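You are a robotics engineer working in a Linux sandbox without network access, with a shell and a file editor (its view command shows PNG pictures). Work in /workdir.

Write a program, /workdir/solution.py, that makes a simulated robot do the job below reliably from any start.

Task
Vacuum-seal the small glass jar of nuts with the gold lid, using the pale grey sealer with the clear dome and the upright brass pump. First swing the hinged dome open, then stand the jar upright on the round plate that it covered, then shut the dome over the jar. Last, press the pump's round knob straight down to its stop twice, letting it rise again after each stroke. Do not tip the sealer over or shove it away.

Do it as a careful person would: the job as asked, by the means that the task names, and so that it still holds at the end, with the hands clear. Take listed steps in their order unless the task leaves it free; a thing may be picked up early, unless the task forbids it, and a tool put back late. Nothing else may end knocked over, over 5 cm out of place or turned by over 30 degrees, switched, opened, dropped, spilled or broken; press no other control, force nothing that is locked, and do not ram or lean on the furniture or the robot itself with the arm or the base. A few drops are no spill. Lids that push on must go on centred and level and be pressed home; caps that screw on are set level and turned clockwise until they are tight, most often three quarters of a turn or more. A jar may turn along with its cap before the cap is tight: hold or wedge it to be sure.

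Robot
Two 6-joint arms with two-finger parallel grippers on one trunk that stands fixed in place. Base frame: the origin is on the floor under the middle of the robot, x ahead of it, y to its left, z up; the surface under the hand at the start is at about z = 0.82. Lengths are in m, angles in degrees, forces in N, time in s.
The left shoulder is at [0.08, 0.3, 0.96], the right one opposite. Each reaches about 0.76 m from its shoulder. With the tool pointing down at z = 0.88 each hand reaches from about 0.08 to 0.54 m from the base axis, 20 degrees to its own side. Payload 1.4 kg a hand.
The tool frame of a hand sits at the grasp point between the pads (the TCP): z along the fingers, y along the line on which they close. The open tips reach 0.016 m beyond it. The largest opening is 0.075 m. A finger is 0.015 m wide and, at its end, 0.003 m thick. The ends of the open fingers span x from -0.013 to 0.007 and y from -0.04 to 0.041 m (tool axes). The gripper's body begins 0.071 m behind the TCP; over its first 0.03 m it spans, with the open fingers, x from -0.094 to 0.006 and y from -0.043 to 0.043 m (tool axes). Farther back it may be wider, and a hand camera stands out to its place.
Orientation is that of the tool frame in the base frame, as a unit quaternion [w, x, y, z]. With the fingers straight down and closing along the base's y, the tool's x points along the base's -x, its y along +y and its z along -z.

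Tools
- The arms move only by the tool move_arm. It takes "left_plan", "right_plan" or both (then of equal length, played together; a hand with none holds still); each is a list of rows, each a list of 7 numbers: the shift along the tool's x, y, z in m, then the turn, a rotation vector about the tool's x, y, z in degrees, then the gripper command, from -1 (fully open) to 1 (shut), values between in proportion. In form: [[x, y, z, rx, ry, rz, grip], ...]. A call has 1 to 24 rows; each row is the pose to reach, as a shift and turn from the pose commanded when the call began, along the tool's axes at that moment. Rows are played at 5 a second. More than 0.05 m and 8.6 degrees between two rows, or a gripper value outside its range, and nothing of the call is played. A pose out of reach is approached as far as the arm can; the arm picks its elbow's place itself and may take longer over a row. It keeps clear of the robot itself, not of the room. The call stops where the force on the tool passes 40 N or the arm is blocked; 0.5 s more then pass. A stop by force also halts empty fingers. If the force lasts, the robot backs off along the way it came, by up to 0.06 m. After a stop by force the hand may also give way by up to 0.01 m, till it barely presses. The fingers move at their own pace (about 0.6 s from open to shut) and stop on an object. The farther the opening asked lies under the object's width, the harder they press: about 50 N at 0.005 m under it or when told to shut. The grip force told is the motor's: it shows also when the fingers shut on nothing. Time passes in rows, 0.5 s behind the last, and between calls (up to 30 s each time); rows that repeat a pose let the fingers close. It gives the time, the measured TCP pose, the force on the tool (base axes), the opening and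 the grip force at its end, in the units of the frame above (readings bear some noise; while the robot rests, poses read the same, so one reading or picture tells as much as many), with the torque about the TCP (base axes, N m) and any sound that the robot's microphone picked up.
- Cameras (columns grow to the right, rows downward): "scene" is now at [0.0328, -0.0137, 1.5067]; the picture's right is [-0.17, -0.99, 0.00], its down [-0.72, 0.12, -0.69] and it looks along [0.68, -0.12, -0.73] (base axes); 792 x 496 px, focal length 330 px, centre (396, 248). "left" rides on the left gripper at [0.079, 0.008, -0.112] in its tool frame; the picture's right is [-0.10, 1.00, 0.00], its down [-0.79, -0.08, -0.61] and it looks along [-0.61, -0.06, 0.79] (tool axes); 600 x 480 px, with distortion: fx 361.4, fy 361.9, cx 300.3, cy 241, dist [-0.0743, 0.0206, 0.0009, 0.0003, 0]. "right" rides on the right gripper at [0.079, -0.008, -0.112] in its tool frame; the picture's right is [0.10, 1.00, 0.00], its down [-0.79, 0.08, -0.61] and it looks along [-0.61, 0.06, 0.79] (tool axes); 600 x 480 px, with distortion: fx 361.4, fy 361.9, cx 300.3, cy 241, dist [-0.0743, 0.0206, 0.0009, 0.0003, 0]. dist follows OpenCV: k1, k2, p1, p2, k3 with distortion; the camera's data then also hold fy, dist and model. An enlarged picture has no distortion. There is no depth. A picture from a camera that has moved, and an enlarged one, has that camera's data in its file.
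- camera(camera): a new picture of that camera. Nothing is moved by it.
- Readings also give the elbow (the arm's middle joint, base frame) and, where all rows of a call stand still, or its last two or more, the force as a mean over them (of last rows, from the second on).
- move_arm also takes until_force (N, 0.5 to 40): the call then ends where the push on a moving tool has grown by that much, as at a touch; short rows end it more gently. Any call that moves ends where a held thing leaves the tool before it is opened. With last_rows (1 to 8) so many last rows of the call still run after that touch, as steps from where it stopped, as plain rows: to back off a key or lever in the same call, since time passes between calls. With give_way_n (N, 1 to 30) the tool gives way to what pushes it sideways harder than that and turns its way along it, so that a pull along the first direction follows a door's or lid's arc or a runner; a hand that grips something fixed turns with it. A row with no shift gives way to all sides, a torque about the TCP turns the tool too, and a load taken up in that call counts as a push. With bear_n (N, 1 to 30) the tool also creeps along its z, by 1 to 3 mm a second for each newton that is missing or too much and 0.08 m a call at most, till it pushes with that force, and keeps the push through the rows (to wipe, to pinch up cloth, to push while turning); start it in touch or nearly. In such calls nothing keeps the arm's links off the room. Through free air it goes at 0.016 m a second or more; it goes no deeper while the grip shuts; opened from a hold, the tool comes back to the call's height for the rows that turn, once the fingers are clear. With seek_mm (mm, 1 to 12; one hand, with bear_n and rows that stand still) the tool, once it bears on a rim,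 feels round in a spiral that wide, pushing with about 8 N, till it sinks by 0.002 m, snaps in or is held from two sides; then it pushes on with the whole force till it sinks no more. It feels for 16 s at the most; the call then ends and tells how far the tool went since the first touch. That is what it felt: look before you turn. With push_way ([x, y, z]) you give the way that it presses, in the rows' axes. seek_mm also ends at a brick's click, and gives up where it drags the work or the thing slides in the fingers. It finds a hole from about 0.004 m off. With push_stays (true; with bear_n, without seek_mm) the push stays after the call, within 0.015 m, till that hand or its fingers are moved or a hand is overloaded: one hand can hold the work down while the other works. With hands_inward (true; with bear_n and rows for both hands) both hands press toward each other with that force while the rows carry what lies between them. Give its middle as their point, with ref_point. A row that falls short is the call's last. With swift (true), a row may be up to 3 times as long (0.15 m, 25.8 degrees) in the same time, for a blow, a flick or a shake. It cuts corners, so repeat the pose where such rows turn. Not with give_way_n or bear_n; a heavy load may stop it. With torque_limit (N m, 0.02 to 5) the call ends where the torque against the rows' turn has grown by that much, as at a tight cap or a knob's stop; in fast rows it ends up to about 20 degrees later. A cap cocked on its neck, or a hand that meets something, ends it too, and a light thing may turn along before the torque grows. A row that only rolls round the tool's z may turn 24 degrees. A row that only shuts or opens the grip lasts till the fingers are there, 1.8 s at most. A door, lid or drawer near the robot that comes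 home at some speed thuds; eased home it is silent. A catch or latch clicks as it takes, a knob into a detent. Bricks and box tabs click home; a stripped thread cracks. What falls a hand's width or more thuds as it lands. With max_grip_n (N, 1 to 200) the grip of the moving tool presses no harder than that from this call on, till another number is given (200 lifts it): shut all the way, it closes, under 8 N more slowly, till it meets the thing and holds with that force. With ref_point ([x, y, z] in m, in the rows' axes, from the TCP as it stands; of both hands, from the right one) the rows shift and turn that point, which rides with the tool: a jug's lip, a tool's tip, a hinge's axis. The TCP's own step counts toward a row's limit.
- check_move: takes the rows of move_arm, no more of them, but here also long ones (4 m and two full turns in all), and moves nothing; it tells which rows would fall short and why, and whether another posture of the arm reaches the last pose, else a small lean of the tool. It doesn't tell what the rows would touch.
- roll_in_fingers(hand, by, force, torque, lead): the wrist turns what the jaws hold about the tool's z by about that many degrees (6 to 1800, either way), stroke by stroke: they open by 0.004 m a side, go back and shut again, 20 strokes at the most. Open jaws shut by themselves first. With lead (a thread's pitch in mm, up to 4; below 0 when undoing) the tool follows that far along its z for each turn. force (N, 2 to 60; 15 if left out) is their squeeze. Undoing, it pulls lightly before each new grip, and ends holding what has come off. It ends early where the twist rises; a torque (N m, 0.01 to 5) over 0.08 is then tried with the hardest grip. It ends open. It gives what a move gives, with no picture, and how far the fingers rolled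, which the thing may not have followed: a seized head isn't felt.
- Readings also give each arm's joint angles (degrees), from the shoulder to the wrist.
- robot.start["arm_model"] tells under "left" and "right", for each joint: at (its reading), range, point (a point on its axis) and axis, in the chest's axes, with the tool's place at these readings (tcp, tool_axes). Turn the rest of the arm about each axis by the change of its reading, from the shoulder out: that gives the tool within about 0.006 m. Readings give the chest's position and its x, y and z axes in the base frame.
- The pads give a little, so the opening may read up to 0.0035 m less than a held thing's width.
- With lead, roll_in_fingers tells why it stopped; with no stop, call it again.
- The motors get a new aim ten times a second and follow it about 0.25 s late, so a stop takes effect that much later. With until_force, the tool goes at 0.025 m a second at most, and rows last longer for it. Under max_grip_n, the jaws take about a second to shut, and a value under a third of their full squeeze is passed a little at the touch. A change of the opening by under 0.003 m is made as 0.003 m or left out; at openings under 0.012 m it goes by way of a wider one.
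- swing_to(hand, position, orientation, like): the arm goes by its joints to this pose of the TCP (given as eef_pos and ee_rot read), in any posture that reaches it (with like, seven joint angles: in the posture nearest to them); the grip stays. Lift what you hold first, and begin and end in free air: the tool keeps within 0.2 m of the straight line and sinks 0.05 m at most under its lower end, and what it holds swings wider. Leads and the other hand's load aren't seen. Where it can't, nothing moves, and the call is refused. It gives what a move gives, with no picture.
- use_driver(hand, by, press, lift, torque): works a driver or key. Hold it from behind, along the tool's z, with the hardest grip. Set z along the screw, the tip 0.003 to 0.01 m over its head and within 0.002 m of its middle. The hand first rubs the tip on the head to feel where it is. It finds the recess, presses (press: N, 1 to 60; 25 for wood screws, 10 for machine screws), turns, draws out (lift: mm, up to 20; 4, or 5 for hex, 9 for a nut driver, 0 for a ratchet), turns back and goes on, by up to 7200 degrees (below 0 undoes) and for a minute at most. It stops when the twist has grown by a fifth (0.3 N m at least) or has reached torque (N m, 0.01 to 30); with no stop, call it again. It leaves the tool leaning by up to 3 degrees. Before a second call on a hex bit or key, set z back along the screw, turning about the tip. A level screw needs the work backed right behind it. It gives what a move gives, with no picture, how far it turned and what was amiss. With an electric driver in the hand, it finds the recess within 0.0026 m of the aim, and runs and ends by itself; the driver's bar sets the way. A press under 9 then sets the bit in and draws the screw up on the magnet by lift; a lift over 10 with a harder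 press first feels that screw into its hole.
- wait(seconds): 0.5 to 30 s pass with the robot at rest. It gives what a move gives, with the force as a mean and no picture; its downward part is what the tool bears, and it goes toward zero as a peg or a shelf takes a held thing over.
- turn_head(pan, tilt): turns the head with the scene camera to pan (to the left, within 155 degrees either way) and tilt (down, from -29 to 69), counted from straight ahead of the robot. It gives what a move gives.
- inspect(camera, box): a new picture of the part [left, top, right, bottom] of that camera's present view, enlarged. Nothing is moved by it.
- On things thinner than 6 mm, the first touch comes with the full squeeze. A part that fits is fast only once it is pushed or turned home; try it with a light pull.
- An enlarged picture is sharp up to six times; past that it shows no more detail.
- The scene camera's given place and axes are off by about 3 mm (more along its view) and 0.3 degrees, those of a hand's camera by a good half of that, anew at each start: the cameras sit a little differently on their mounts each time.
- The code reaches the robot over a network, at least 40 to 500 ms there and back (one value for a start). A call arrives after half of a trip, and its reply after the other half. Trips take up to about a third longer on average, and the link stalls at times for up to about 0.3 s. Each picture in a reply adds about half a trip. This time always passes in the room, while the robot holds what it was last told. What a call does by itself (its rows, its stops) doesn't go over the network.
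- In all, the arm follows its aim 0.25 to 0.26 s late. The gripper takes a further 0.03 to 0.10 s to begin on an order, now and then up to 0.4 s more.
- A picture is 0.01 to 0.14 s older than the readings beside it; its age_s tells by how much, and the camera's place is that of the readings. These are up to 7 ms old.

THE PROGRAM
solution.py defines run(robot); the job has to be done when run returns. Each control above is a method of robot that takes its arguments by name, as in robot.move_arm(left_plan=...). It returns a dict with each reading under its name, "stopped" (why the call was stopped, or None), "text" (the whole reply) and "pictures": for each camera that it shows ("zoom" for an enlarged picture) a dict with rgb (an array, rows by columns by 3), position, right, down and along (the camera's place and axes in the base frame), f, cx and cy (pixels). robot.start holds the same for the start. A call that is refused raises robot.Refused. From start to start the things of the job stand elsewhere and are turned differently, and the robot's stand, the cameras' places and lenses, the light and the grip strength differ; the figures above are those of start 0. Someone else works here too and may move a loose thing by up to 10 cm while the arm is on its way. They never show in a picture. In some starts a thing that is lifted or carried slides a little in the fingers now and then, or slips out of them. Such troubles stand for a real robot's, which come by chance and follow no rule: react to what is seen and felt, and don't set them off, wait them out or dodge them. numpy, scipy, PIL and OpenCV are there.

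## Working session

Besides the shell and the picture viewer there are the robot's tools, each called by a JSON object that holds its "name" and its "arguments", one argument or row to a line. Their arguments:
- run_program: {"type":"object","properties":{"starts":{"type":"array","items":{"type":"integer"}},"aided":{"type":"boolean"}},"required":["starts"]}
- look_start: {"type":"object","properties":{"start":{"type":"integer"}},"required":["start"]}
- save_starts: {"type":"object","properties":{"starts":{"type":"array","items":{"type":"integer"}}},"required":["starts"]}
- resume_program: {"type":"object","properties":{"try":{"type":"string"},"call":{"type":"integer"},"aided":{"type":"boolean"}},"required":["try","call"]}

Start 0 reads:
time: 0.0
left_eef_pos: [0.3049, 0.2977, 0.8851]
left_ee_rot: [-0.001, 0.004, 1.0, -0.004]
left_wrist_force: [-0.1, 0.0, -0.8]
left_wrist_torque: [0.02, 0.01, 0.0]
left_gripper_width: 0.075
left_finger_force: 0.2
left_joint angles: [0.3, 7.9, 0.0, 118.3, 53.9, 89.6, -0.2]
left_elbow: [0.1161, 0.3001, 1.2212]
right_eef_pos: [0.3979, -0.2979, 0.8848]
right_ee_rot: [0.002, -0.003, 1.0, 0.004]
right_wrist_force: [0.1, 0.8, 0.1]
right_wrist_torque: [0.04, -0.01, -0.01]
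right_gripper_width: 0.075
right_finger_force: 0.1
right_joint angles: [0.2, 26.8, 0.0, 93.3, 59.8, 89.6, -0.2]
right_elbow: [0.1989, -0.299, 1.1957]
chest position: [-0.0002, 0.0002, 0.96]
chest axes: [[1.0, 0.0, 0.0], [0.0, 1.0, 0.0], [0.0, 0.0, 1.0]]
head pan, tilt: [-9.9, 46.6]
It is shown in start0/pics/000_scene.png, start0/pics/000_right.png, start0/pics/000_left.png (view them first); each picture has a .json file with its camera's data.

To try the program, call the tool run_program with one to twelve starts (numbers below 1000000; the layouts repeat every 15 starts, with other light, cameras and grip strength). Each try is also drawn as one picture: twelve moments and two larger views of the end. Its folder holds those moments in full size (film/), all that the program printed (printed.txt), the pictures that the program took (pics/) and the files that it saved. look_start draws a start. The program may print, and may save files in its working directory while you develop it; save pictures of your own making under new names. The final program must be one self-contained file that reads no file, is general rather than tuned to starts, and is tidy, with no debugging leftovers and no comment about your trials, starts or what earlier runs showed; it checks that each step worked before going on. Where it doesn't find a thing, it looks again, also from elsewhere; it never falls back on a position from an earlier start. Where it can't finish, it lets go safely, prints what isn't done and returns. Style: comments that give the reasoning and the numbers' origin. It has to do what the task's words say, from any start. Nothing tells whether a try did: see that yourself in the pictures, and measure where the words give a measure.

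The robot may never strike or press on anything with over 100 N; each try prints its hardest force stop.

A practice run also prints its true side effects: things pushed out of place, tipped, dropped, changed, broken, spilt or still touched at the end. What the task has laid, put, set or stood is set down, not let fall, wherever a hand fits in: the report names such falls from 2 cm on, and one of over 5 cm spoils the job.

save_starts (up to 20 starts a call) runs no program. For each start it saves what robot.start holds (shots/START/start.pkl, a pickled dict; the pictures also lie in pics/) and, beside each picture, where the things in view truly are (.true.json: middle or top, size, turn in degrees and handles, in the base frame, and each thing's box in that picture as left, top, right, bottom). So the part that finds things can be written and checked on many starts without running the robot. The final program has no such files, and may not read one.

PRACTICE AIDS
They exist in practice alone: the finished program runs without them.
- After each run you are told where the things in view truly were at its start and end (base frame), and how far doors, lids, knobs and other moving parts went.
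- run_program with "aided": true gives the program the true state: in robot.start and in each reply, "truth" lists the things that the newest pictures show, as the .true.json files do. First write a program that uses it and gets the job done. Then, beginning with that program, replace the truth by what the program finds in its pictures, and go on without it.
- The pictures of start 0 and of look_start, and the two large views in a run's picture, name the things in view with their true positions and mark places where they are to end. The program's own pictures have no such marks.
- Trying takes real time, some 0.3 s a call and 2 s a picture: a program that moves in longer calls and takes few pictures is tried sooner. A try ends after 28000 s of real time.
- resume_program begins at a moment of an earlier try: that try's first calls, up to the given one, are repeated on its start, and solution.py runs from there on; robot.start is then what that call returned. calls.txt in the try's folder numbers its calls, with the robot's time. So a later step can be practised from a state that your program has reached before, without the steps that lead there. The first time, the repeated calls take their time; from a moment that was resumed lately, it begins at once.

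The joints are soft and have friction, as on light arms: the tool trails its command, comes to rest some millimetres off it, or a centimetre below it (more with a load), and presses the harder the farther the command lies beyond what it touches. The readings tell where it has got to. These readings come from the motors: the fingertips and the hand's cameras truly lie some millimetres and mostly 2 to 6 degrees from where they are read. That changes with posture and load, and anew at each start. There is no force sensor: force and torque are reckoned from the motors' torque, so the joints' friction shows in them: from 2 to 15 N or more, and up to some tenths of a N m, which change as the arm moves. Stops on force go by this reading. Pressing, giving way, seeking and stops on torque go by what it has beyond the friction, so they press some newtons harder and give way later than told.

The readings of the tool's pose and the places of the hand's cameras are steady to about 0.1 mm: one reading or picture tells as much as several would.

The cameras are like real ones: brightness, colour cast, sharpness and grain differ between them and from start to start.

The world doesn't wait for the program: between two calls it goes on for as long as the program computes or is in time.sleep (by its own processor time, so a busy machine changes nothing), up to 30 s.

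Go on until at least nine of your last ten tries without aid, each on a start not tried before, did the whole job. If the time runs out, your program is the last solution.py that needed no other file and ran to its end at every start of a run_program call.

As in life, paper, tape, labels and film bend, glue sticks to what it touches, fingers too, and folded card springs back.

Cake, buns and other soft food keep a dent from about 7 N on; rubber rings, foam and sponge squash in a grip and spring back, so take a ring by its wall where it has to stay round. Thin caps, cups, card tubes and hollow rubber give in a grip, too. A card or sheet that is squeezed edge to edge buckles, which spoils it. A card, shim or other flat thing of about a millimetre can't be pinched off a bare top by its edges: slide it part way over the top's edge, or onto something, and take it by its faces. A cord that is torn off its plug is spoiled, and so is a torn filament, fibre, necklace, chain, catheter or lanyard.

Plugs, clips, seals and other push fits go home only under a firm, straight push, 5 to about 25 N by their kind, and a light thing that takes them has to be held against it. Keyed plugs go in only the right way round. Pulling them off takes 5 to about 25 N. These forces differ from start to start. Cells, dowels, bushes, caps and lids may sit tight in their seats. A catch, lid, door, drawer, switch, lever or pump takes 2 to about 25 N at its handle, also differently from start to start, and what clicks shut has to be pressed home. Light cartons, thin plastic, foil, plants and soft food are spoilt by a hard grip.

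```bash
cd /workdir; ls -laR . | head -50; cat start0/pics/*.json; nproc; free -g; python3 -c "import numpy, scipy, cv2, PIL, sys; print(sys.version, numpy.__version__, scipy.__version__, cv2.__version__, PIL.__version__)"; pip list 2>/dev/null
```

```text
.:
total 16
drwxr-xr-x  4 agent agent 4096 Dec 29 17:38 .
drwxr-xr-x 22 root  root  4096 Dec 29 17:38 ..
drwxr-xr-x  2 agent agent 4096 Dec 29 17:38 pics
drwxr-xr-x  3 agent agent 4096 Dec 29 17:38 start0

./pics:
total 8
drwxr-xr-x 2 agent agent 4096 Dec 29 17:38 .
drwxr-xr-x 4 agent agent 4096 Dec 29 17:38 ..

./start0:
total 12
drwxr-xr-x 3 agent agent 4096 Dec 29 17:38 .
drwxr-xr-x 4 agent agent 4096 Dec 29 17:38 ..
drwxr-xr-x 2 agent agent 4096 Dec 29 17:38 pics

./start0/pics:
total 1356
drwxr-xr-x 2 agent agent   4096 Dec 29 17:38 .
drwxr-xr-x 3 agent agent   4096 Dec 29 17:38 ..
-rw-r--r-- 1 agent agent    277 Jan  1  1970 000_left.json
-rw-r--r-- 1 agent agent 427776 Jan  1  1970 000_left.png
-rw-r--r-- 1 agent agent    277 Jan  1  1970 000_right.json
-rw-r--r-- 1 agent agent 386845 Jan  1  1970 000_right.png
-rw-r--r-- 1 agent agent    199 Jan  1  1970 000_scene.json
-rw-r--r-- 1 agent agent 548362 Jan  1  1970 000_scene.png
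{"position": [0.2264, 0.3069, 0.9969], "right": [0.1052, 0.9945, -0.0085], "down": [0.7891, -0.0783, 0.6092], "along": [0.6051, -0.0708, -0.793], "f": 361.4, "cx": 300.3, "cy": 241.0, "fy": 361.9, "dist": [-0.0743, 0.0206, 0.0009, 0.0003, 0], "model": "radial", "age_s": 0.021}{"position": [0.3182, -0.3079, 0.9959], "right": [-0.1061, 0.9943, 0.0051], "down": [0.7855, 0.0806, 0.6136], "along": [0.6097, 0.0691, -0.7896], "f": 361.4, "cx": 300.3, "cy": 241.0, "fy": 361.9, "dist": [-0.0743, 0.0206, 0.0009, 0.0003, 0], "model": "radial", "age_s": 0.035}{"position": [0.0328, -0.0137, 1.5067], "right": [-0.1713, -0.9852, 0.0], "down": [-0.7163, 0.1245, -0.6866], "along": [0.6764, -0.1176, -0.727], "f": 329.7, "cx": 396.0, "cy": 248.0, "age_s": 0.022}2
               total        used        free      shared  buff/cache   available
Mem:               3           0           3           0           0           3
Swap:              0           0           0
3.13.15 (main, Aug  5 2026, 12:25:43) [GCC 15.3.0] 2.3.5 1.16.1 4.12.0 12.3.0
```

View /workdir/start0/pics/000_scene.png

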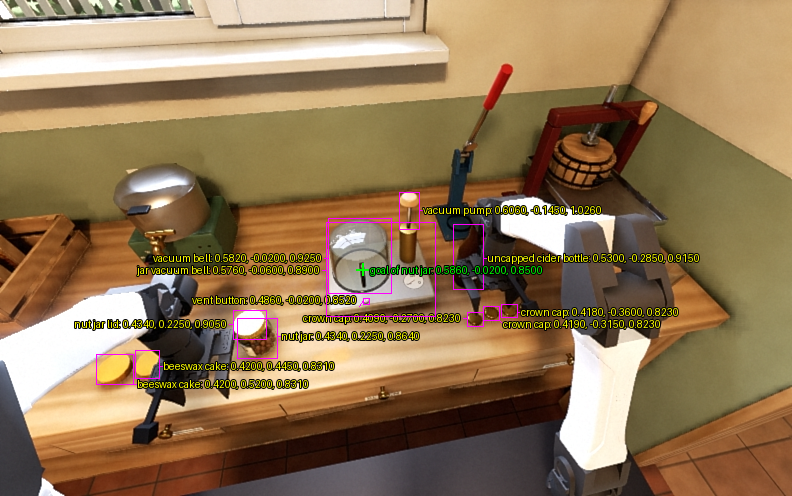

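View /workdir/start0/pics/000_right.png

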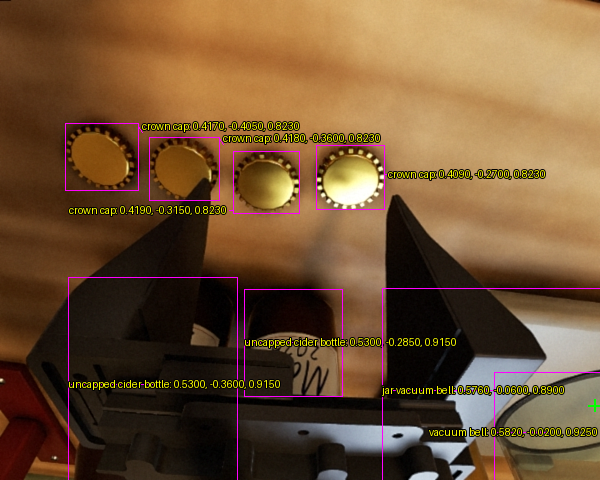

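View /workdir/start0/pics/000_left.png

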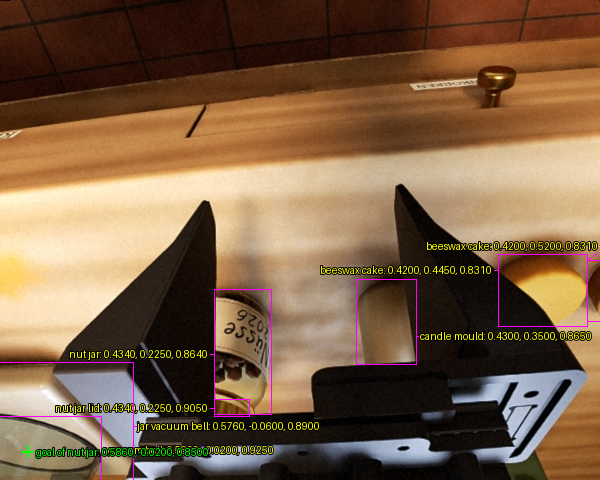

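{"name": "save_starts", "arguments": {
  "starts": [0,1,2,3,4,5,6,7,8,9,10,11,12,13,14]
}}

```text
shots/0: start.pkl, pics/000_scene.true.json, pics/000_right.true.json, pics/000_left.true.json
shots/1: start.pkl, pics/000_scene.true.json, pics/000_right.true.json, pics/000_left.true.json
shots/2: start.pkl, pics/000_scene.true.json, pics/000_right.true.json, pics/000_left.true.json
shots/3: start.pkl, pics/000_scene.true.json, pics/000_right.true.json, pics/000_left.true.json
shots/4: start.pkl, pics/000_scene.true.json, pics/000_right.true.json, pics/000_left.true.json
shots/5: start.pkl, pics/000_scene.true.json, pics/000_right.true.json, pics/000_left.true.json
shots/6: start.pkl, pics/000_scene.true.json, pics/000_right.true.json, pics/000_left.true.json
shots/7: start.pkl, pics/000_scene.true.json, pics/000_right.true.json, pics/000_left.true.json
shots/8: start.pkl, pics/000_scene.true.json, pics/000_right.true.json, pics/000_left.true.json
shots/9: start.pkl, pics/000_scene.true.json, pics/000_right.true.json, pics/000_left.true.json
shots/10: start.pkl, pics/000_scene.true.json, pics/000_right.true.json, pics/000_left.true.json
shots/11: start.pkl, pics/000_scene.true.json, pics/000_right.true.json, pics/000_left.true.json
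shots/12: start.pkl, pics/000_scene.true.json, pics/000_right.true.json, pics/000_left.true.json
shots/13: start.pkl, pics/000_scene.true.json, pics/000_right.true.json, pics/000_left.true.json
shots/14: start.pkl, pics/000_scene.true.json, pics/000_right.true.json, pics/000_left.true.json
```

```bash
cd /workdir; ls -R shots/0; cat shots/0/pics/000_scene.true.json; python3 -c "
import pickle
d=pickle.load(open('shots/0/start.pkl','rb'))
for k,v in d.items():
    if k=='pictures':
        for c,p in v.items(): print(c,{a:(b if a!='rgb' else b.shape) for a,b in p.items()})
    else: print(k,repr(v))
"
```

```text
shots/0:
pics
start.pkl

shots/0/pics:
000_left.json
000_left.png
000_left.true.json
000_right.json
000_right.png
000_right.true.json
000_scene.json
000_scene.png
000_scene.true.json
{"time_s": 0.0, "things": [{"name": "vacuum bell", "centre": [0.582, -0.02, 0.925], "handles": [[0.485, -0.02, 0.925]], "moves": "turns", "axis": [0.0, 1.0, 0.0], "pivot": [0.674, -0.02, 0.862], "now": -0.0, "shut_open": [0.0, 88.0], "box": [328, 218, 391, 293]}, {"name": "nut jar", "centre": [0.434, 0.225, 0.864], "size": [0.072, 0.072, 0.088], "yaw": -150.0, "tilt": 0, "foot_top_z": [0.82, 0.908], "box": [237, 318, 277, 358]}, {"name": "vacuum bell plate", "top": [0.586, -0.02, 0.85], "size": [0.09, 0.09], "yaw": -90.0}, {"name": "vacuum pump", "centre": [0.606, -0.145, 1.026], "handles": [[0.606, -0.145, 1.056]], "moves": "slides", "axis": [0.0, 0.0, -1.0], "now": -0.0, "shut_open": [0.0, 0.065], "box": [399, 192, 419, 229]}, {"name": "crown cap", "centre": [0.419, -0.315, 0.823], "size": [0.032, 0.032, 0.006], "yaw": 90.0, "tilt": 0, "foot_top_z": [0.82, 0.826], "box": [483, 306, 499, 320]}, {"name": "crown cap", "centre": [0.409, -0.27, 0.823], "size": [0.032, 0.032, 0.006], "yaw":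 90.0, "tilt": 0, "foot_top_z": [0.82, 0.826], "box": [467, 312, 483, 326]}, {"name": "crown cap", "centre": [0.418, -0.36, 0.823], "size": [0.032, 0.032, 0.006], "yaw": 90.0, "tilt": 0, "foot_top_z": [0.82, 0.826], "box": [501, 304, 517, 317]}, {"name": "crown cap", "centre": [0.417, -0.405, 0.823], "size": [0.032, 0.032, 0.006], "yaw": 90.0, "tilt": 0, "foot_top_z": [0.82, 0.826]}, {"name": "uncapped cider bottle", "centre": [0.53, -0.285, 0.915], "size": [0.064, 0.064, 0.19], "yaw": -90.0, "tilt": 0, "foot_top_z": [0.82, 1.01], "box": [453, 224, 483, 289]}, {"name": "candle mould", "centre": [0.43, 0.35, 0.865], "size": [0.052, 0.049, 0.09], "yaw": 90.0, "tilt": 0, "foot_top_z": [0.82, 0.91]}, {"name": "uncapped cider bottle", "centre": [0.53, -0.36, 0.915], "size": [0.064, 0.064, 0.19], "yaw": -90.0, "tilt": 0, "foot_top_z": [0.82, 1.01]}, {"name": "nut jar lid", "centre": [0.434, 0.225, 0.905], "size": [0.061, 0.061, 0.015], "yaw": -150.0, "tilt": 0, "foot_top_z": [0.898, 0.913], "box": [233, 310, 266, 339]}, {"name": "beeswax cake", "centre": [0.42, 0.445, 0.831], "size": [0.063, 0.063, 0.022], "yaw": 90.0, "tilt": 0, "foot_top_z": [0.82, 0.842], "box": [135, 350, 159, 378]}, {"name": "beeswax cake", "centre": [0.42, 0.52, 0.831], "size": [0.063, 0.063, 0.022], "yaw": 90.0, "tilt": 0, "foot_top_z": [0.82, 0.842], "box": [96, 354, 133, 384]}, {"name": "vent button", "centre": [0.486, -0.02, 0.852], "handles": [[0.486, -0.02, 0.855]], "moves": "slides", "axis": [0.0, 0.0, -1.0], "now": -0.0, "shut_open": [0.0, 0.003], "box": [363, 298, 369, 304]}, {"name": "jar vacuum bell", "centre": [0.576, -0.06, 0.89], "size": [0.26, 0.21, 0.14], "yaw": -90.0, "tilt": 0, "foot_top_z": [0.82, 0.96], "box": [326, 222, 435, 316]}]}stopped None
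text 'time: 0.0\nleft_eef_pos: [0.3049, 0.2977, 0.8851]\nleft_ee_rot: [-0.001, 0.004, 1.0, -0.004]\nleft_wrist_force: [-0.1, 0.0, -0.8]\nleft_wrist_torque: [0.02, 0.01, 0.0]\nleft_gripper_width: 0.075\nleft_finger_force: 0.2\nleft_joint angles: [0.3, 7.9, 0.0, 118.3, 53.9, 89.6, -0.2]\nleft_elbow: [0.1161, 0.3001, 1.2212]\nright_eef_pos: [0.3979, -0.2979, 0.8848]\nright_ee_rot: [0.002, -0.003, 1.0, 0.004]\nright_wrist_force: [0.1, 0.8, 0.1]\nright_wrist_torque: [0.04, -0.01, -0.01]\nright_gripper_width: 0.075\nright_finger_force: 0.1\nright_joint angles: [0.2, 26.8, 0.0, 93.3, 59.8, 89.6, -0.2]\nright_elbow: [0.1989, -0.299, 1.1957]\nchest position: [-0.0002, 0.0002, 0.96]\nchest axes: [[1.0, 0.0, 0.0], [0.0, 1.0, 0.0], [0.0, 0.0, 1.0]]\nhead pan, tilt: [-9.9, 46.6]'
time 0.0
left_eef_pos [0.3049, 0.2977, 0.8851]
left_ee_rot [-0.001, 0.004, 1.0, -0.004]
left_wrist_force [-0.1, 0.0, -0.8]
left_wrist_torque [0.02, 0.01, 0.0]
left_gripper_width 0.075
left_finger_force 0.2
left_joint angles [0.3, 7.9, 0.0, 118.3, 53.9, 89.6, -0.2]
left_elbow [0.1161, 0.3001, 1.2212]
right_eef_pos [0.3979, -0.2979, 0.8848]
right_ee_rot [0.002, -0.003, 1.0, 0.004]
right_wrist_force [0.1, 0.8, 0.1]
right_wrist_torque [0.04, -0.01, -0.01]
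right_gripper_width 0.075
right_finger_force 0.1
right_joint angles [0.2, 26.8, 0.0, 93.3, 59.8, 89.6, -0.2]
right_elbow [0.1989, -0.299, 1.1957]
chest position [-0.0002, 0.0002, 0.96]
chest axes [[1.0, 0.0, 0.0], [0.0, 1.0, 0.0], [0.0, 0.0, 1.0]]
head pan, tilt [-9.9, 46.6]
scene {'position': array([ 0.0328, -0.0137,  1.5067]), 'right': array([-0.1713, -0.9852,  0.    ]), 'down': array([-0.7163,  0.1245, -0.6866]), 'along': array([ 0.6764, -0.1176, -0.727 ]), 'f': 329.7, 'cx': 396.0, 'cy': 248.0, 'age_s': 0.022, 'rgb': (496, 792, 3)}
right {'position': array([ 0.3182, -0.3079,  0.9959]), 'right': array([-0.1061,  0.9943,  0.0051]), 'down': array([0.7855, 0.0806, 0.6136]), 'along': array([ 0.6097,  0.0691, -0.7896]), 'f': 361.4, 'cx': 300.3, 'cy': 241.0, 'fy': 361.9, 'dist': array([-0.0743,  0.0206,  0.0009,  0.0003,  0.    ]), 'model': 'radial', 'age_s': 0.035, 'rgb': (480, 600, 3)}
left {'position': array([0.2264, 0.3069, 0.9969]), 'right': array([ 0.1052,  0.9945, -0.0085]), 'down': array([ 0.7891, -0.0783,  0.6092]), 'along': array([ 0.6051, -0.0708, -0.793 ]), 'f': 361.4, 'cx': 300.3, 'cy': 241.0, 'fy': 361.9, 'dist': array([-0.0743,  0.0206,  0.0009,  0.0003,  0.    ]), 'model': 'radial', 'age_s': 0.021, 'rgb': (480, 600, 3)}
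arm_model {'left': {'at': [0.33, 7.93, 0.0, 118.27, 53.94, 89.61, -0.21], 'range': [[-148.0, 173.0], [-88.0, 118.0], [0.0, 0.0], [2.0, 175.0], [-88.0, 88.0], [2.0, 178.0], [-118.0, 118.0]], 'point': [[0.06, 0.3, -0.0409], [0.08, 0.2999, 0.0], [0.08, 0.2999, 0.0], [0.1164, 0.2997, 0.2615], [0.3496, 0.2983, 0.1652], [0.3889, 0.2981, 0.0911], [0.3493, 0.2981, 0.0559]], 'axis': [[0.0, 0.0, -1.0], [0.0057, 1.0, 0.0], [0.0, 0.0, 0.0], [0.0057, 1.0, 0.0], [0.0057, 1.0, 0.0], [1.0, -0.0057, -0.0024], [0.0024, 0.0069, 1.0]], 'slides': [False, False, False, False, False, False, False], 'tcp': [0.305, 0.2976, -0.075], 'tool_axes': [[-1.0, 0.0093, 0.0024], [0.0093, 0.9999, -0.0069], [-0.0024, -0.0069, -1.0]]}, 'right': {'at': [0.21, 26.77, 0.0, 93.26, 59.76, 89.64, -0.23], 'range': [[-148.0, 173.0], [-88.0, 118.0], [0.0, 0.0], [2.0, 175.0], [-88.0, 88.0], [2.0, 178.0], [-118.0, 118.0]], 'point': [[0.06, -0.3, -0.0409], [0.08, -0.2999, 0.0], [0.08, -0.2999, 0.0], [0.1989, -0.2995, 0.2357], [0.441, -0.2986, 0.165], [0.4808, -0.2985, 0.0912], [0.4414, -0.2984, 0.0557]], 'axis': [[0.0, 0.0, 1.0], [-0.0037, 1.0, 0.0], [0.0, 0.0, 0.0], [-0.0037, 1.0, 0.0], [-0.0037, 1.0, 0.0], [-1.0, -0.0037, -0.0036], [0.0036, 0.0063, -1.0]], 'slides': [False, False, False, False, False, False, False], 'tcp': [0.3979, -0.2979, -0.0754], 'tool_axes': [[-1.0, -0.0077, -0.0036], [-0.0078, 1.0, 0.0062], [0.0036, 0.0063, -1.0]]}}
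```

```bash
cd /workdir; cat > show.py <<'E'
import json,pickle,numpy as np
for s in range(15):
    d=pickle.load(open(f'shots/{s}/start.pkl','rb'))
    T={}
    for c in ['scene','left','right']:
        for t in json.load(open(f'shots/{s}/pics/000_{c}.true.json'))['things']:
            T[(t['name'],tuple(t.get('centre',t.get('top'))))]=t
    print('=====',s,d['left_eef_pos'],d['right_eef_pos'],d['head pan, tilt'],d['chest position'],d['pictures']['scene']['position'],d['pictures']['scene']['f'])
    for k,t in sorted(T.items()):
        print('   ',{a:b for a,b in t.items() if a not in('box','tilt','moves','now')})
E
python3 show.py | grep -v -e crown -e beeswax | cut -c1-250
```

```text
===== 0 [0.3049, 0.2977, 0.8851] [0.3979, -0.2979, 0.8848] [-9.9, 46.6] [-0.0002, 0.0002, 0.96] [ 0.0328 -0.0137  1.5067] 329.7
    {'name': 'candle mould', 'centre': [0.43, 0.35, 0.865], 'size': [0.052, 0.049, 0.09], 'yaw': 90.0, 'foot_top_z': [0.82, 0.91]}
    {'name': 'jar vacuum bell', 'centre': [0.576, -0.06, 0.89], 'size': [0.26, 0.21, 0.14], 'yaw': -90.0, 'foot_top_z': [0.82, 0.96]}
    {'name': 'nut jar', 'centre': [0.434, 0.225, 0.864], 'size': [0.072, 0.072, 0.088], 'yaw': -150.0, 'foot_top_z': [0.82, 0.908]}
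    {'name': 'nut jar lid', 'centre': [0.434, 0.225, 0.905], 'size': [0.061, 0.061, 0.015], 'yaw': -150.0, 'foot_top_z': [0.898, 0.913]}
    {'name': 'uncapped cider bottle', 'centre': [0.53, -0.36, 0.915], 'size': [0.064, 0.064, 0.19], 'yaw': -90.0, 'foot_top_z': [0.82, 1.01]}
    {'name': 'uncapped cider bottle', 'centre': [0.53, -0.285, 0.915], 'size': [0.064, 0.064, 0.19], 'yaw': -90.0, 'foot_top_z': [0.82, 1.01]}
    {'name': 'vacuum bell', 'centre': [0.582, -0.02, 0.925], 'handles': [[0.485, -0.02, 0.925]], 'axis': [0.0, 1.0, 0.0], 'pivot': [0.674, -0.02, 0.862], 'shut_open': [0.0, 88.0]}
    {'name': 'vacuum bell plate', 'top': [0.586, -0.02, 0.85], 'size': [0.09, 0.09], 'yaw': -90.0}
    {'name': 'vacuum pump', 'centre': [0.606, -0.145, 1.026], 'handles': [[0.606, -0.145, 1.056]], 'axis': [0.0, 0.0, -1.0], 'shut_open': [0.0, 0.065]}
    {'name': 'vent button', 'centre': [0.486, -0.02, 0.852], 'handles': [[0.486, -0.02, 0.855]], 'axis': [0.0, 0.0, -1.0], 'shut_open': [0.0, 0.003]}
===== 1 [0.3973, 0.3, 0.8858] [0.3987, -0.2996, 0.8846] [9.6, 51.5] [-0.0001, 0.0001, 0.9599] [0.0285 0.0127 1.5001] 352.4
    {'name': 'candle mould', 'centre': [0.48, 0.3, 0.865], 'size': [0.052, 0.049, 0.09], 'yaw': 90.0, 'foot_top_z': [0.82, 0.91]}
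    {'name': 'nut jar', 'centre': [0.478, 0.122, 0.864], 'size': [0.072, 0.072, 0.088], 'yaw': -77.0, 'foot_top_z': [0.82, 0.908]}
    {'name': 'nut jar lid', 'centre': [0.478, 0.122, 0.905], 'size': [0.061, 0.061, 0.015], 'yaw': -77.0, 'foot_top_z': [0.898, 0.913]}
    {'name': 'uncapped cider bottle', 'centre': [0.58, -0.41, 0.915], 'size': [0.064, 0.064, 0.19], 'yaw': -90.0, 'foot_top_z': [0.82, 1.01]}
    {'name': 'uncapped cider bottle', 'centre': [0.58, -0.335, 0.915], 'size': [0.064, 0.064, 0.19], 'yaw': -90.0, 'foot_top_z': [0.82, 1.01]}
    {'name': 'vacuum bell', 'centre': [0.657, -0.07, 0.925], 'handles': [[0.56, -0.07, 0.925]], 'axis': [0.0, 1.0, 0.0], 'pivot': [0.749, -0.07, 0.862], 'shut_open': [0.0, 88.0]}
    {'name': 'vacuum bell plate', 'top': [0.661, -0.07, 0.85], 'size': [0.09, 0.09], 'yaw': -90.0}
    {'name': 'vacuum pump', 'centre': [0.681, -0.195, 1.026], 'handles': [[0.681, -0.195, 1.056]], 'axis': [0.0, 0.0, -1.0], 'shut_open': [0.0, 0.065]}
    {'name': 'vent button', 'centre': [0.561, -0.07, 0.852], 'handles': [[0.561, -0.07, 0.855]], 'axis': [0.0, 0.0, -1.0], 'shut_open': [0.0, 0.003]}
===== 2 [0.3997, 0.3001, 0.8854] [0.3977, -0.3012, 0.8847] [10.8, 41.6] [-0.0001, 0.0001, 0.9602] [0.0364 0.0157 1.5139] 368.4
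    {'name': 'candle mould', 'centre': [0.48, 0.3, 0.865], 'size': [0.052, 0.049, 0.09], 'yaw': 90.0, 'foot_top_z': [0.82, 0.91]}
    {'name': 'nut jar', 'centre': [0.42, 0.214, 0.864], 'size': [0.072, 0.072, 0.088], 'yaw': -22.0, 'foot_top_z': [0.82, 0.908]}
    {'name': 'nut jar lid', 'centre': [0.42, 0.214, 0.905], 'size': [0.061, 0.061, 0.015], 'yaw': -21.0, 'foot_top_z': [0.898, 0.913]}
    {'name': 'uncapped cider bottle', 'centre': [0.58, -0.41, 0.915], 'size': [0.064, 0.064, 0.19], 'yaw': -90.0, 'foot_top_z': [0.82, 1.01]}
    {'name': 'uncapped cider bottle', 'centre': [0.58, -0.335, 0.915], 'size': [0.064, 0.064, 0.19], 'yaw': -90.0, 'foot_top_z': [0.82, 1.01]}
    {'name': 'vacuum bell', 'centre': [0.64, -0.07, 0.925], 'handles': [[0.543, -0.07, 0.925]], 'axis': [0.0, 1.0, 0.0], 'pivot': [0.732, -0.07, 0.862], 'shut_open': [0.0, 88.0]}
    {'name': 'vacuum bell plate', 'top': [0.644, -0.07, 0.85], 'size': [0.09, 0.09], 'yaw': -90.0}
    {'name': 'vacuum pump', 'centre': [0.664, -0.195, 1.026], 'handles': [[0.664, -0.195, 1.056]], 'axis': [0.0, 0.0, -1.0], 'shut_open': [0.0, 0.065]}
    {'name': 'vent button', 'centre': [0.544, -0.07, 0.852], 'handles': [[0.544, -0.07, 0.855]], 'axis': [0.0, 0.0, -1.0], 'shut_open': [0.0, 0.003]}
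===== 3 [0.3072, 0.3007, 0.8849] [0.398, -0.299, 0.8845] [-12.3, 49.2] [0.0, 0.0, 0.9599] [ 0.0299 -0.0165  1.5032] 333.5
    {'name': 'candle mould', 'centre': [0.43, 0.25, 0.865], 'size': [0.052, 0.049, 0.09], 'yaw': 90.0, 'foot_top_z': [0.82, 0.91]}
    {'name': 'jar vacuum bell', 'centre': [0.48, -0.12, 0.89], 'size': [0.26, 0.21, 0.14], 'yaw': -90.0, 'foot_top_z': [0.82, 0.96]}
    {'name': 'nut jar', 'centre': [0.514, 0.141, 0.864], 'size': [0.072, 0.072, 0.088], 'yaw': -36.0, 'foot_top_z': [0.82, 0.908]}
    {'name': 'nut jar lid', 'centre': [0.514, 0.141, 0.905], 'size': [0.061, 0.061, 0.015], 'yaw': -36.0, 'foot_top_z': [0.898, 0.913]}
    {'name': 'press bench candle drawer', 'centre': [0.498, -0.133, 0.688], 'handles': [[0.308, -0.133, 0.72]], 'axis': [-1.0, 0.0, 0.0], 'shut_open': [0.0, 0.344]}
    {'name': 'uncapped cider bottle', 'centre': [0.53, -0.46, 0.915], 'size': [0.064, 0.064, 0.19], 'yaw': -90.0, 'foot_top_z': [0.82, 1.01]}
    {'name': 'uncapped cider bottle', 'centre': [0.53, -0.385, 0.915], 'size': [0.064, 0.064, 0.19], 'yaw': -90.0, 'foot_top_z': [0.82, 1.01]}
    {'name': 'vacuum bell', 'centre': [0.486, -0.08, 0.925], 'handles': [[0.389, -0.08, 0.925]], 'axis': [0.0, 1.0, 0.0], 'pivot': [0.578, -0.08, 0.862], 'shut_open': [0.0, 88.0]}
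    {'name': 'vacuum bell plate', 'top': [0.49, -0.08, 0.85], 'size': [0.09, 0.09], 'yaw': -90.0}
    {'name': 'vacuum pump', 'centre': [0.51, -0.205, 1.026], 'handles': [[0.51, -0.205, 1.056]], 'axis': [0.0, 0.0, -1.0], 'shut_open': [0.0, 0.065]}
    {'name': 'vent button', 'centre': [0.39, -0.08, 0.852], 'handles': [[0.39, -0.08, 0.855]], 'axis': [0.0, 0.0, -1.0], 'shut_open': [0.0, 0.003]}
===== 4 [0.3974, 0.2972, 0.8856] [0.3038, -0.3013, 0.8844] [-12.9, 53.5] [-0.0, 0.0, 0.9602] [ 0.0257 -0.0164  1.4975] 366.5
    {'name': 'candle mould', 'centre': [0.38, 0.3, 0.865], 'size': [0.052, 0.049, 0.09], 'yaw': 90.0, 'foot_top_z': [0.82, 0.91]}
    {'name': 'nut jar', 'centre': [0.345, 0.181, 0.864], 'size': [0.072, 0.072, 0.088], 'yaw': -117.0, 'foot_top_z': [0.82, 0.908]}
    {'name': 'nut jar lid', 'centre': [0.345, 0.181, 0.905], 'size': [0.061, 0.061, 0.015], 'yaw': -117.0, 'foot_top_z': [0.898, 0.913]}
    {'name': 'uncapped cider bottle', 'centre': [0.48, -0.41, 0.915], 'size': [0.064, 0.064, 0.19], 'yaw': -90.0, 'foot_top_z': [0.82, 1.01]}
    {'name': 'uncapped cider bottle', 'centre': [0.48, -0.335, 0.915], 'size': [0.064, 0.064, 0.19], 'yaw': -90.0, 'foot_top_z': [0.82, 1.01]}
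    {'name': 'vacuum bell', 'centre': [0.536, -0.07, 0.925], 'handles': [[0.439, -0.07, 0.925]], 'axis': [0.0, 1.0, 0.0], 'pivot': [0.628, -0.07, 0.862], 'shut_open': [0.0, 88.0]}
    {'name': 'vacuum bell plate', 'top': [0.54, -0.07, 0.85], 'size': [0.09, 0.09], 'yaw': -90.0}
    {'name': 'vacuum pump', 'centre': [0.56, -0.195, 1.026], 'handles': [[0.56, -0.195, 1.056]], 'axis': [0.0, 0.0, -1.0], 'shut_open': [0.0, 0.065]}
    {'name': 'wax melter dial', 'centre': [0.62, 0.446, 0.895], 'handles': [[0.618, 0.446, 0.895]], 'axis': [1.0, 0.0, 0.0], 'pivot': [0.63, 0.446, 0.895], 'shut_open': [0.0, 160.0]}
===== 5 [0.3969, 0.3028, 0.8856] [0.3979, -0.2983, 0.8846] [-17.8, 40.7] [-0.0, -0.0001, 0.9601] [ 0.0345 -0.0258  1.5153] 304.7
    {'name': 'candle mould', 'centre': [0.48, 0.3, 0.865], 'size': [0.052, 0.049, 0.09], 'yaw': 90.0, 'foot_top_z': [0.82, 0.91]}
    {'name': 'jar vacuum bell', 'centre': [0.53, -0.156, 0.89], 'size': [0.26, 0.21, 0.14], 'yaw': -90.0, 'foot_top_z': [0.82, 0.96]}
    {'name': 'nut jar', 'centre': [0.471, 0.116, 0.864], 'size': [0.072, 0.072, 0.088], 'yaw': -120.0, 'foot_top_z': [0.82, 0.908]}
    {'name': 'nut jar lid', 'centre': [0.471, 0.116, 0.905], 'size': [0.061, 0.061, 0.015], 'yaw': -120.0, 'foot_top_z': [0.898, 0.913]}
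    {'name': 'uncapped cider bottle', 'centre': [0.58, -0.41, 0.915], 'size': [0.064, 0.064, 0.19], 'yaw': -90.0, 'foot_top_z': [0.82, 1.01]}
    {'name': 'uncapped cider bottle', 'centre': [0.58, -0.335, 0.915], 'size': [0.064, 0.064, 0.19], 'yaw': -90.0, 'foot_top_z': [0.82, 1.01]}
    {'name': 'vacuum bell', 'centre': [0.536, -0.116, 0.925], 'handles': [[0.439, -0.116, 0.925]], 'axis': [0.0, 1.0, 0.0], 'pivot': [0.628, -0.116, 0.862], 'shut_open': [0.0, 88.0]}
    {'name': 'vacuum pump', 'centre': [0.56, -0.241, 1.026], 'handles': [[0.56, -0.241, 1.056]], 'axis': [0.0, 0.0, -1.0], 'shut_open': [0.0, 0.065]}
    {'name': 'vent button', 'centre': [0.44, -0.116, 0.852], 'handles': [[0.44, -0.116, 0.855]], 'axis': [0.0, 0.0, -1.0], 'shut_open': [0.0, 0.003]}
===== 6 [0.3018, 0.3021, 0.8869] [0.3972, -0.2979, 0.8845] [-6.6, 56.5] [0.0001, -0.0, 0.96] [ 0.024  -0.0081  1.4937] 304.9
    {'name': 'candle mould', 'centre': [0.43, 0.25, 0.865], 'size': [0.052, 0.049, 0.09], 'yaw': 90.0, 'foot_top_z': [0.82, 0.91]}
    {'name': 'jar vacuum bell', 'centre': [0.529, -0.16, 0.89], 'size': [0.26, 0.21, 0.14], 'yaw': -90.0, 'foot_top_z': [0.82, 0.96]}
    {'name': 'nut jar', 'centre': [0.36, 0.027, 0.864], 'size': [0.072, 0.072, 0.088], 'yaw': 90.0, 'foot_top_z': [0.82, 0.908]}
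    {'name': 'nut jar lid', 'centre': [0.36, 0.027, 0.905], 'size': [0.061, 0.061, 0.015], 'yaw': 90.0, 'foot_top_z': [0.898, 0.913]}
    {'name': 'press bench candle drawer', 'centre': [0.498, -0.133, 0.688], 'handles': [[0.308, -0.133, 0.72]], 'axis': [-1.0, 0.0, 0.0], 'shut_open': [0.0, 0.344]}
    {'name': 'uncapped cider bottle', 'centre': [0.53, -0.46, 0.915], 'size': [0.064, 0.064, 0.19], 'yaw': -90.0, 'foot_top_z': [0.82, 1.01]}
    {'name': 'uncapped cider bottle', 'centre': [0.53, -0.385, 0.915], 'size': [0.064, 0.064, 0.19], 'yaw': -90.0, 'foot_top_z': [0.82, 1.01]}
    {'name': 'vacuum bell', 'centre': [0.535, -0.12, 0.925], 'handles': [[0.438, -0.12, 0.925]], 'axis': [0.0, 1.0, 0.0], 'pivot': [0.627, -0.12, 0.862], 'shut_open': [0.0, 88.0]}
    {'name': 'vacuum bell plate', 'top': [0.539, -0.12, 0.85], 'size': [0.09, 0.09], 'yaw': -90.0}
    {'name': 'vacuum pump', 'centre': [0.559, -0.245, 1.026], 'handles': [[0.559, -0.245, 1.056]], 'axis': [0.0, 0.0, -1.0], 'shut_open': [0.0, 0.065]}
    {'name': 'vent button', 'centre': [0.439, -0.12, 0.852], 'handles': [[0.439, -0.12, 0.855]], 'axis': [0.0, 0.0, -1.0], 'shut_open': [0.0, 0.003]}
===== 7 [0.3076, 0.3001, 0.8858] [0.397, -0.3003, 0.8854] [8.7, 46.0] [-0.0, 0.0001, 0.96] [0.0336 0.0123 1.5076] 408.4
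    {'name': 'apple pulp cake', 'centre': [0.42, -0.57, 0.845], 'size': [0.103, 0.103, 0.05], 'yaw': 90.0, 'foot_top_z': [0.82, 0.87]}
    {'name': 'candle mould', 'centre': [0.43, 0.35, 0.865], 'size': [0.052, 0.049, 0.09], 'yaw': 90.0, 'foot_top_z': [0.82, 0.91]}
    {'name': 'nut jar', 'centre': [0.428, 0.185, 0.864], 'size': [0.072, 0.072, 0.088], 'yaw': -177.0, 'foot_top_z': [0.82, 0.908]}
    {'name': 'nut jar lid', 'centre': [0.428, 0.185, 0.905], 'size': [0.061, 0.061, 0.015], 'yaw': -177.0, 'foot_top_z': [0.898, 0.913]}
    {'name': 'press bench tool drawer', 'centre': [0.498, -0.508, 0.688], 'handles': [[0.308, -0.507, 0.72]], 'axis': [-1.0, 0.0, 0.0], 'shut_open': [0.0, 0.344]}
    {'name': 'uncapped cider bottle', 'centre': [0.53, -0.36, 0.915], 'size': [0.064, 0.064, 0.19], 'yaw': -90.0, 'foot_top_z': [0.82, 1.01]}
    {'name': 'uncapped cider bottle', 'centre': [0.53, -0.285, 0.915], 'size': [0.064, 0.064, 0.19], 'yaw': -90.0, 'foot_top_z': [0.82, 1.01]}
    {'name': 'vacuum bell', 'centre': [0.64, -0.02, 0.925], 'handles': [[0.543, -0.02, 0.925]], 'axis': [0.0, 1.0, 0.0], 'pivot': [0.732, -0.02, 0.862], 'shut_open': [0.0, 88.0]}
    {'name': 'vacuum bell plate', 'top': [0.644, -0.02, 0.85], 'size': [0.09, 0.09], 'yaw': -90.0}
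    {'name': 'vacuum pump', 'centre': [0.664, -0.145, 1.026], 'handles': [[0.664, -0.145, 1.056]], 'axis': [0.0, 0.0, -1.0], 'shut_open': [0.0, 0.065]}
===== 8 [0.302, 0.3001, 0.8901] [0.3979, -0.3008, 0.8846] [-11.1, 39.2] [-0.0, 0.0001, 0.96] [ 0.038  -0.0164  1.5175] 310.1
    {'name': 'candle mould', 'centre': [0.43, 0.35, 0.865], 'size': [0.052, 0.049, 0.09], 'yaw': 90.0, 'foot_top_z': [0.82, 0.91]}
    {'name': 'jar vacuum bell', 'centre': [0.553, -0.06, 0.89], 'size': [0.26, 0.21, 0.14], 'yaw': -90.0, 'foot_top_z': [0.82, 0.96]}
    {'name': 'nut jar', 'centre': [0.483, 0.132, 0.864], 'size': [0.072, 0.072, 0.088], 'yaw': -64.0, 'foot_top_z': [0.82, 0.908]}
    {'name': 'nut jar lid', 'centre': [0.483, 0.132, 0.905], 'size': [0.061, 0.061, 0.015], 'yaw': -64.0, 'foot_top_z': [0.898, 0.913]}
    {'name': 'uncapped cider bottle', 'centre': [0.53, -0.36, 0.915], 'size': [0.064, 0.064, 0.19], 'yaw': -90.0, 'foot_top_z': [0.82, 1.01]}
    {'name': 'uncapped cider bottle', 'centre': [0.53, -0.285, 0.915], 'size': [0.064, 0.064, 0.19], 'yaw': -90.0, 'foot_top_z': [0.82, 1.01]}
    {'name': 'vacuum bell', 'centre': [0.559, -0.02, 0.925], 'handles': [[0.462, -0.02, 0.925]], 'axis': [0.0, 1.0, 0.0], 'pivot': [0.651, -0.02, 0.862], 'shut_open': [0.0, 88.0]}
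    {'name': 'vacuum bell plate', 'top': [0.563, -0.02, 0.85], 'size': [0.09, 0.09], 'yaw': -90.0}
    {'name': 'vacuum pump', 'centre': [0.583, -0.145, 1.026], 'handles': [[0.583, -0.145, 1.056]], 'axis': [0.0, 0.0, -1.0], 'shut_open': [0.0, 0.065]}
    {'name': 'vent button', 'centre': [0.463, -0.02, 0.852], 'handles': [[0.463, -0.02, 0.855]], 'axis': [0.0, 0.0, -1.0], 'shut_open': [0.0, 0.003]}
===== 9 [0.3077, 0.3002, 0.885] [0.397, -0.3029, 0.8844] [-5.2, 46.1] [-0.0, -0.0, 0.96] [ 0.0341 -0.0073  1.5075] 407.5
    {'name': 'apple pulp cake', 'centre': [0.42, -0.57, 0.845], 'size': [0.103, 0.103, 0.05], 'yaw': 90.0, 'foot_top_z': [0.82, 0.87]}
    {'name': 'candle mould', 'centre': [0.43, 0.35, 0.865], 'size': [0.052, 0.049, 0.09], 'yaw': 90.0, 'foot_top_z': [0.82, 0.91]}
    {'name': 'nut jar', 'centre': [0.402, 0.181, 0.864], 'size': [0.072, 0.072, 0.088], 'yaw': -19.0, 'foot_top_z': [0.82, 0.908]}
    {'name': 'nut jar lid', 'centre': [0.402, 0.181, 0.905], 'size': [0.061, 0.061, 0.015], 'yaw': -19.0, 'foot_top_z': [0.898, 0.913]}
    {'name': 'press bench tool drawer', 'centre': [0.498, -0.508, 0.688], 'handles': [[0.308, -0.507, 0.72]], 'axis': [-1.0, 0.0, 0.0], 'shut_open': [0.0, 0.344]}
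    {'name': 'uncapped cider bottle', 'centre': [0.53, -0.36, 0.915], 'size': [0.064, 0.064, 0.19], 'yaw': -90.0, 'foot_top_z': [0.82, 1.01]}
    {'name': 'uncapped cider bottle', 'centre': [0.53, -0.285, 0.915], 'size': [0.064, 0.064, 0.19], 'yaw': -90.0, 'foot_top_z': [0.82, 1.01]}
    {'name': 'vacuum bell', 'centre': [0.624, -0.02, 0.925], 'handles': [[0.527, -0.02, 0.925]], 'axis': [0.0, 1.0, 0.0], 'pivot': [0.716, -0.02, 0.862], 'shut_open': [0.0, 88.0]}
    {'name': 'vacuum bell plate', 'top': [0.628, -0.02, 0.85], 'size': [0.09, 0.09], 'yaw': -90.0}
    {'name': 'vacuum pump', 'centre': [0.648, -0.145, 1.026], 'handles': [[0.648, -0.145, 1.056]], 'axis': [0.0, 0.0, -1.0], 'shut_open': [0.0, 0.065]}
===== 10 [0.3982, 0.2994, 0.8856] [0.398, -0.3027, 0.8845] [-16.2, 47.0] [0.0001, 0.0001, 0.9599] [ 0.0304 -0.0222  1.5062] 383.2
    {'name': 'candle mould', 'centre': [0.48, 0.3, 0.865], 'size': [0.052, 0.049, 0.09], 'yaw': 90.0, 'foot_top_z': [0.82, 0.91]}
    {'name': 'nut jar', 'centre': [0.529, 0.154, 0.864], 'size': [0.072, 0.072, 0.088], 'yaw': -76.0, 'foot_top_z': [0.82, 0.908]}
    {'name': 'nut jar lid', 'centre': [0.529, 0.154, 0.905], 'size': [0.061, 0.061, 0.015], 'yaw': -76.0, 'foot_top_z': [0.898, 0.913]}
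    {'name': 'uncapped cider bottle', 'centre': [0.58, -0.41, 0.915], 'size': [0.064, 0.064, 0.19], 'yaw': -90.0, 'foot_top_z': [0.82, 1.01]}
    {'name': 'uncapped cider bottle', 'centre': [0.58, -0.335, 0.915], 'size': [0.064, 0.064, 0.19], 'yaw': -90.0, 'foot_top_z': [0.82, 1.01]}
    {'name': 'vacuum bell', 'centre': [0.639, -0.07, 0.925], 'handles': [[0.542, -0.07, 0.925]], 'axis': [0.0, 1.0, 0.0], 'pivot': [0.731, -0.07, 0.862], 'shut_open': [0.0, 88.0]}
    {'name': 'vacuum bell plate', 'top': [0.643, -0.07, 0.85], 'size': [0.09, 0.09], 'yaw': -90.0}
    {'name': 'vacuum pump', 'centre': [0.663, -0.195, 1.026], 'handles': [[0.663, -0.195, 1.056]], 'axis': [0.0, 0.0, -1.0], 'shut_open': [0.0, 0.065]}
    {'name': 'vent button', 'centre': [0.543, -0.07, 0.852], 'handles': [[0.543, -0.07, 0.855]], 'axis': [0.0, 0.0, -1.0], 'shut_open': [0.0, 0.003]}
===== 11 [0.3948, 0.3021, 0.8869] [0.3964, -0.2999, 0.884] [17.1, 51.8] [0.0001, -0.0, 0.9601] [0.0261 0.0221 1.4998] 315.4
    {'name': 'apple pulp cake', 'centre': [0.47, -0.57, 0.845], 'size': [0.103, 0.103, 0.05], 'yaw': 90.0, 'foot_top_z': [0.82, 0.87]}
    {'name': 'candle mould', 'centre': [0.48, 0.35, 0.865], 'size': [0.052, 0.049, 0.09], 'yaw': 90.0, 'foot_top_z': [0.82, 0.91]}
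    {'name': 'jar vacuum bell', 'centre': [0.563, -0.06, 0.89], 'size': [0.26, 0.21, 0.14], 'yaw': -90.0, 'foot_top_z': [0.82, 0.96]}
    {'name': 'nut jar', 'centre': [0.487, 0.241, 0.864], 'size': [0.072, 0.072, 0.088], 'yaw': -150.0, 'foot_top_z': [0.82, 0.908]}
    {'name': 'nut jar lid', 'centre': [0.487, 0.241, 0.905], 'size': [0.061, 0.061, 0.015], 'yaw': -150.0, 'foot_top_z': [0.898, 0.913]}
    {'name': 'uncapped cider bottle', 'centre': [0.58, -0.36, 0.915], 'size': [0.064, 0.064, 0.19], 'yaw': -90.0, 'foot_top_z': [0.82, 1.01]}
    {'name': 'uncapped cider bottle', 'centre': [0.58, -0.285, 0.915], 'size': [0.064, 0.064, 0.19], 'yaw': -90.0, 'foot_top_z': [0.82, 1.01]}
    {'name': 'vacuum bell', 'centre': [0.569, -0.02, 0.925], 'handles': [[0.472, -0.02, 0.925]], 'axis': [0.0, 1.0, 0.0], 'pivot': [0.661, -0.02, 0.862], 'shut_open': [0.0, 88.0]}
    {'name': 'vacuum pump', 'centre': [0.593, -0.145, 1.026], 'handles': [[0.593, -0.145, 1.056]], 'axis': [0.0, 0.0, -1.0], 'shut_open': [0.0, 0.065]}
===== 12 [0.3982, 0.2987, 0.885] [0.397, -0.2975, 0.8839] [14.9, 43.2] [-0.0001, 0.0001, 0.96] [0.0339 0.0213 1.5115] 407.5
    {'name': 'apple pulp cake', 'centre': [0.47, -0.57, 0.845], 'size': [0.103, 0.103, 0.05], 'yaw': 90.0, 'foot_top_z': [0.82, 0.87]}
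    {'name': 'candle mould', 'centre': [0.48, 0.35, 0.865], 'size': [0.052, 0.049, 0.09], 'yaw': 90.0, 'foot_top_z': [0.82, 0.91]}
    {'name': 'nut jar', 'centre': [0.498, 0.24, 0.864], 'size': [0.072, 0.072, 0.088], 'yaw': -141.0, 'foot_top_z': [0.82, 0.908]}
    {'name': 'nut jar lid', 'centre': [0.498, 0.24, 0.905], 'size': [0.061, 0.061, 0.015], 'yaw': -141.0, 'foot_top_z': [0.898, 0.913]}
    {'name': 'uncapped cider bottle', 'centre': [0.58, -0.36, 0.915], 'size': [0.064, 0.064, 0.19], 'yaw': -90.0, 'foot_top_z': [0.82, 1.01]}
    {'name': 'uncapped cider bottle', 'centre': [0.58, -0.285, 0.915], 'size': [0.064, 0.064, 0.19], 'yaw': -90.0, 'foot_top_z': [0.82, 1.01]}
    {'name': 'vacuum bell', 'centre': [0.536, 0.036, 0.925], 'handles': [[0.439, 0.036, 0.925]], 'axis': [0.0, 1.0, 0.0], 'pivot': [0.628, 0.036, 0.862], 'shut_open': [0.0, 88.0]}
    {'name': 'vacuum pump', 'centre': [0.56, -0.089, 1.026], 'handles': [[0.56, -0.089, 1.056]], 'axis': [0.0, 0.0, -1.0], 'shut_open': [0.0, 0.065]}
    {'name': 'vent button', 'centre': [0.44, 0.036, 0.852], 'handles': [[0.44, 0.036, 0.855]], 'axis': [0.0, 0.0, -1.0], 'shut_open': [0.0, 0.003]}
===== 13 [0.3975, 0.3001, 0.8851] [0.3066, -0.2997, 0.8844] [-24.1, 55.9] [0.0, 0.0, 0.96] [ 0.0189 -0.0291  1.4945] 314.2
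    {'name': 'candle mould', 'centre': [0.48, 0.25, 0.865], 'size': [0.052, 0.049, 0.09], 'yaw': 90.0, 'foot_top_z': [0.82, 0.91]}
    {'name': 'jar vacuum bell', 'centre': [0.499, -0.16, 0.89], 'size': [0.26, 0.21, 0.14], 'yaw': -90.0, 'foot_top_z': [0.82, 0.96]}
    {'name': 'nut jar', 'centre': [0.501, 0.098, 0.864], 'size': [0.072, 0.072, 0.088], 'yaw': 39.0, 'foot_top_z': [0.82, 0.908]}
    {'name': 'nut jar lid', 'centre': [0.501, 0.098, 0.905], 'size': [0.061, 0.061, 0.015], 'yaw': 39.0, 'foot_top_z': [0.898, 0.913]}
    {'name': 'uncapped cider bottle', 'centre': [0.58, -0.385, 0.915], 'size': [0.064, 0.064, 0.19], 'yaw': -90.0, 'foot_top_z': [0.82, 1.01]}
    {'name': 'vacuum bell', 'centre': [0.505, -0.12, 0.925], 'handles': [[0.408, -0.12, 0.925]], 'axis': [0.0, 1.0, 0.0], 'pivot': [0.597, -0.12, 0.862], 'shut_open': [0.0, 88.0]}
    {'name': 'vacuum bell plate', 'top': [0.509, -0.12, 0.85], 'size': [0.09, 0.09], 'yaw': -90.0}
    {'name': 'vacuum pump', 'centre': [0.529, -0.245, 1.026], 'handles': [[0.529, -0.245, 1.056]], 'axis': [0.0, 0.0, -1.0], 'shut_open': [0.0, 0.065]}
    {'name': 'vent button', 'centre': [0.409, -0.12, 0.852], 'handles': [[0.409, -0.12, 0.855]], 'axis': [0.0, 0.0, -1.0], 'shut_open': [0.0, 0.003]}
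    {'name': 'wax tap', 'centre': [0.687, 0.312, 1.003], 'handles': [[0.687, 0.3, 1.005]], 'axis': [0.0, 0.0, -1.0], 'pivot': [0.687, 0.33, 0.975], 'shut_open': [0.0, 90.0]}
===== 14 [0.3984, 0.2999, 0.8854] [0.3966, -0.3021, 0.8843] [-25.4, 46.6] [0.0001, -0.0, 0.96] [ 0.0262 -0.0344  1.5068] 313.3
    {'name': 'candle mould', 'centre': [0.53, 0.25, 0.865], 'size': [0.052, 0.049, 0.09], 'yaw': 90.0, 'foot_top_z': [0.82, 0.91]}
    {'name': 'jar vacuum bell', 'centre': [0.58, -0.205, 0.89], 'size': [0.26, 0.21, 0.14], 'yaw': -90.0, 'foot_top_z': [0.82, 0.96]}
    {'name': 'nut jar', 'centre': [0.473, 0.063, 0.864], 'size': [0.072, 0.072, 0.088], 'yaw': -141.0, 'foot_top_z': [0.82, 0.908]}
    {'name': 'nut jar lid', 'centre': [0.473, 0.063, 0.905], 'size': [0.061, 0.061, 0.015], 'yaw': -141.0, 'foot_top_z': [0.898, 0.913]}
    {'name': 'uncapped cider bottle', 'centre': [0.63, -0.46, 0.915], 'size': [0.064, 0.064, 0.19], 'yaw': -90.0, 'foot_top_z': [0.82, 1.01]}
    {'name': 'uncapped cider bottle', 'centre': [0.63, -0.385, 0.915], 'size': [0.064, 0.064, 0.19], 'yaw': -90.0, 'foot_top_z': [0.82, 1.01]}
    {'name': 'vacuum bell', 'centre': [0.586, -0.165, 0.925], 'handles': [[0.489, -0.165, 0.925]], 'axis': [0.0, 1.0, 0.0], 'pivot': [0.678, -0.165, 0.862], 'shut_open': [0.0, 88.0]}
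    {'name': 'vacuum bell plate', 'top': [0.59, -0.165, 0.85], 'size': [0.09, 0.09], 'yaw': -90.0}
    {'name': 'vacuum pump', 'centre': [0.61, -0.29, 1.026], 'handles': [[0.61, -0.29, 1.056]], 'axis': [0.0, 0.0, -1.0], 'shut_open': [0.0, 0.065]}
    {'name': 'vent button', 'centre': [0.49, -0.165, 0.852], 'handles': [[0.49, -0.165, 0.855]], 'axis': [0.0, 0.0, -1.0], 'shut_open': [0.0, 0.003]}
```

```bash
cd /workdir; python3 -c "
from PIL import Image
for k,rng in enumerate([range(0,6),range(6,12),range(12,15)]):
    im=Image.new('RGB',(792*2,496*3))
    for i,s in enumerate(rng):
        im.paste(Image.open(f'shots/{s}/pics/000_scene.png'),((i%2)*792,(i//2)*496))
    im.save(f'pics/m{k}.png')
"
```

```text
(no output)
```

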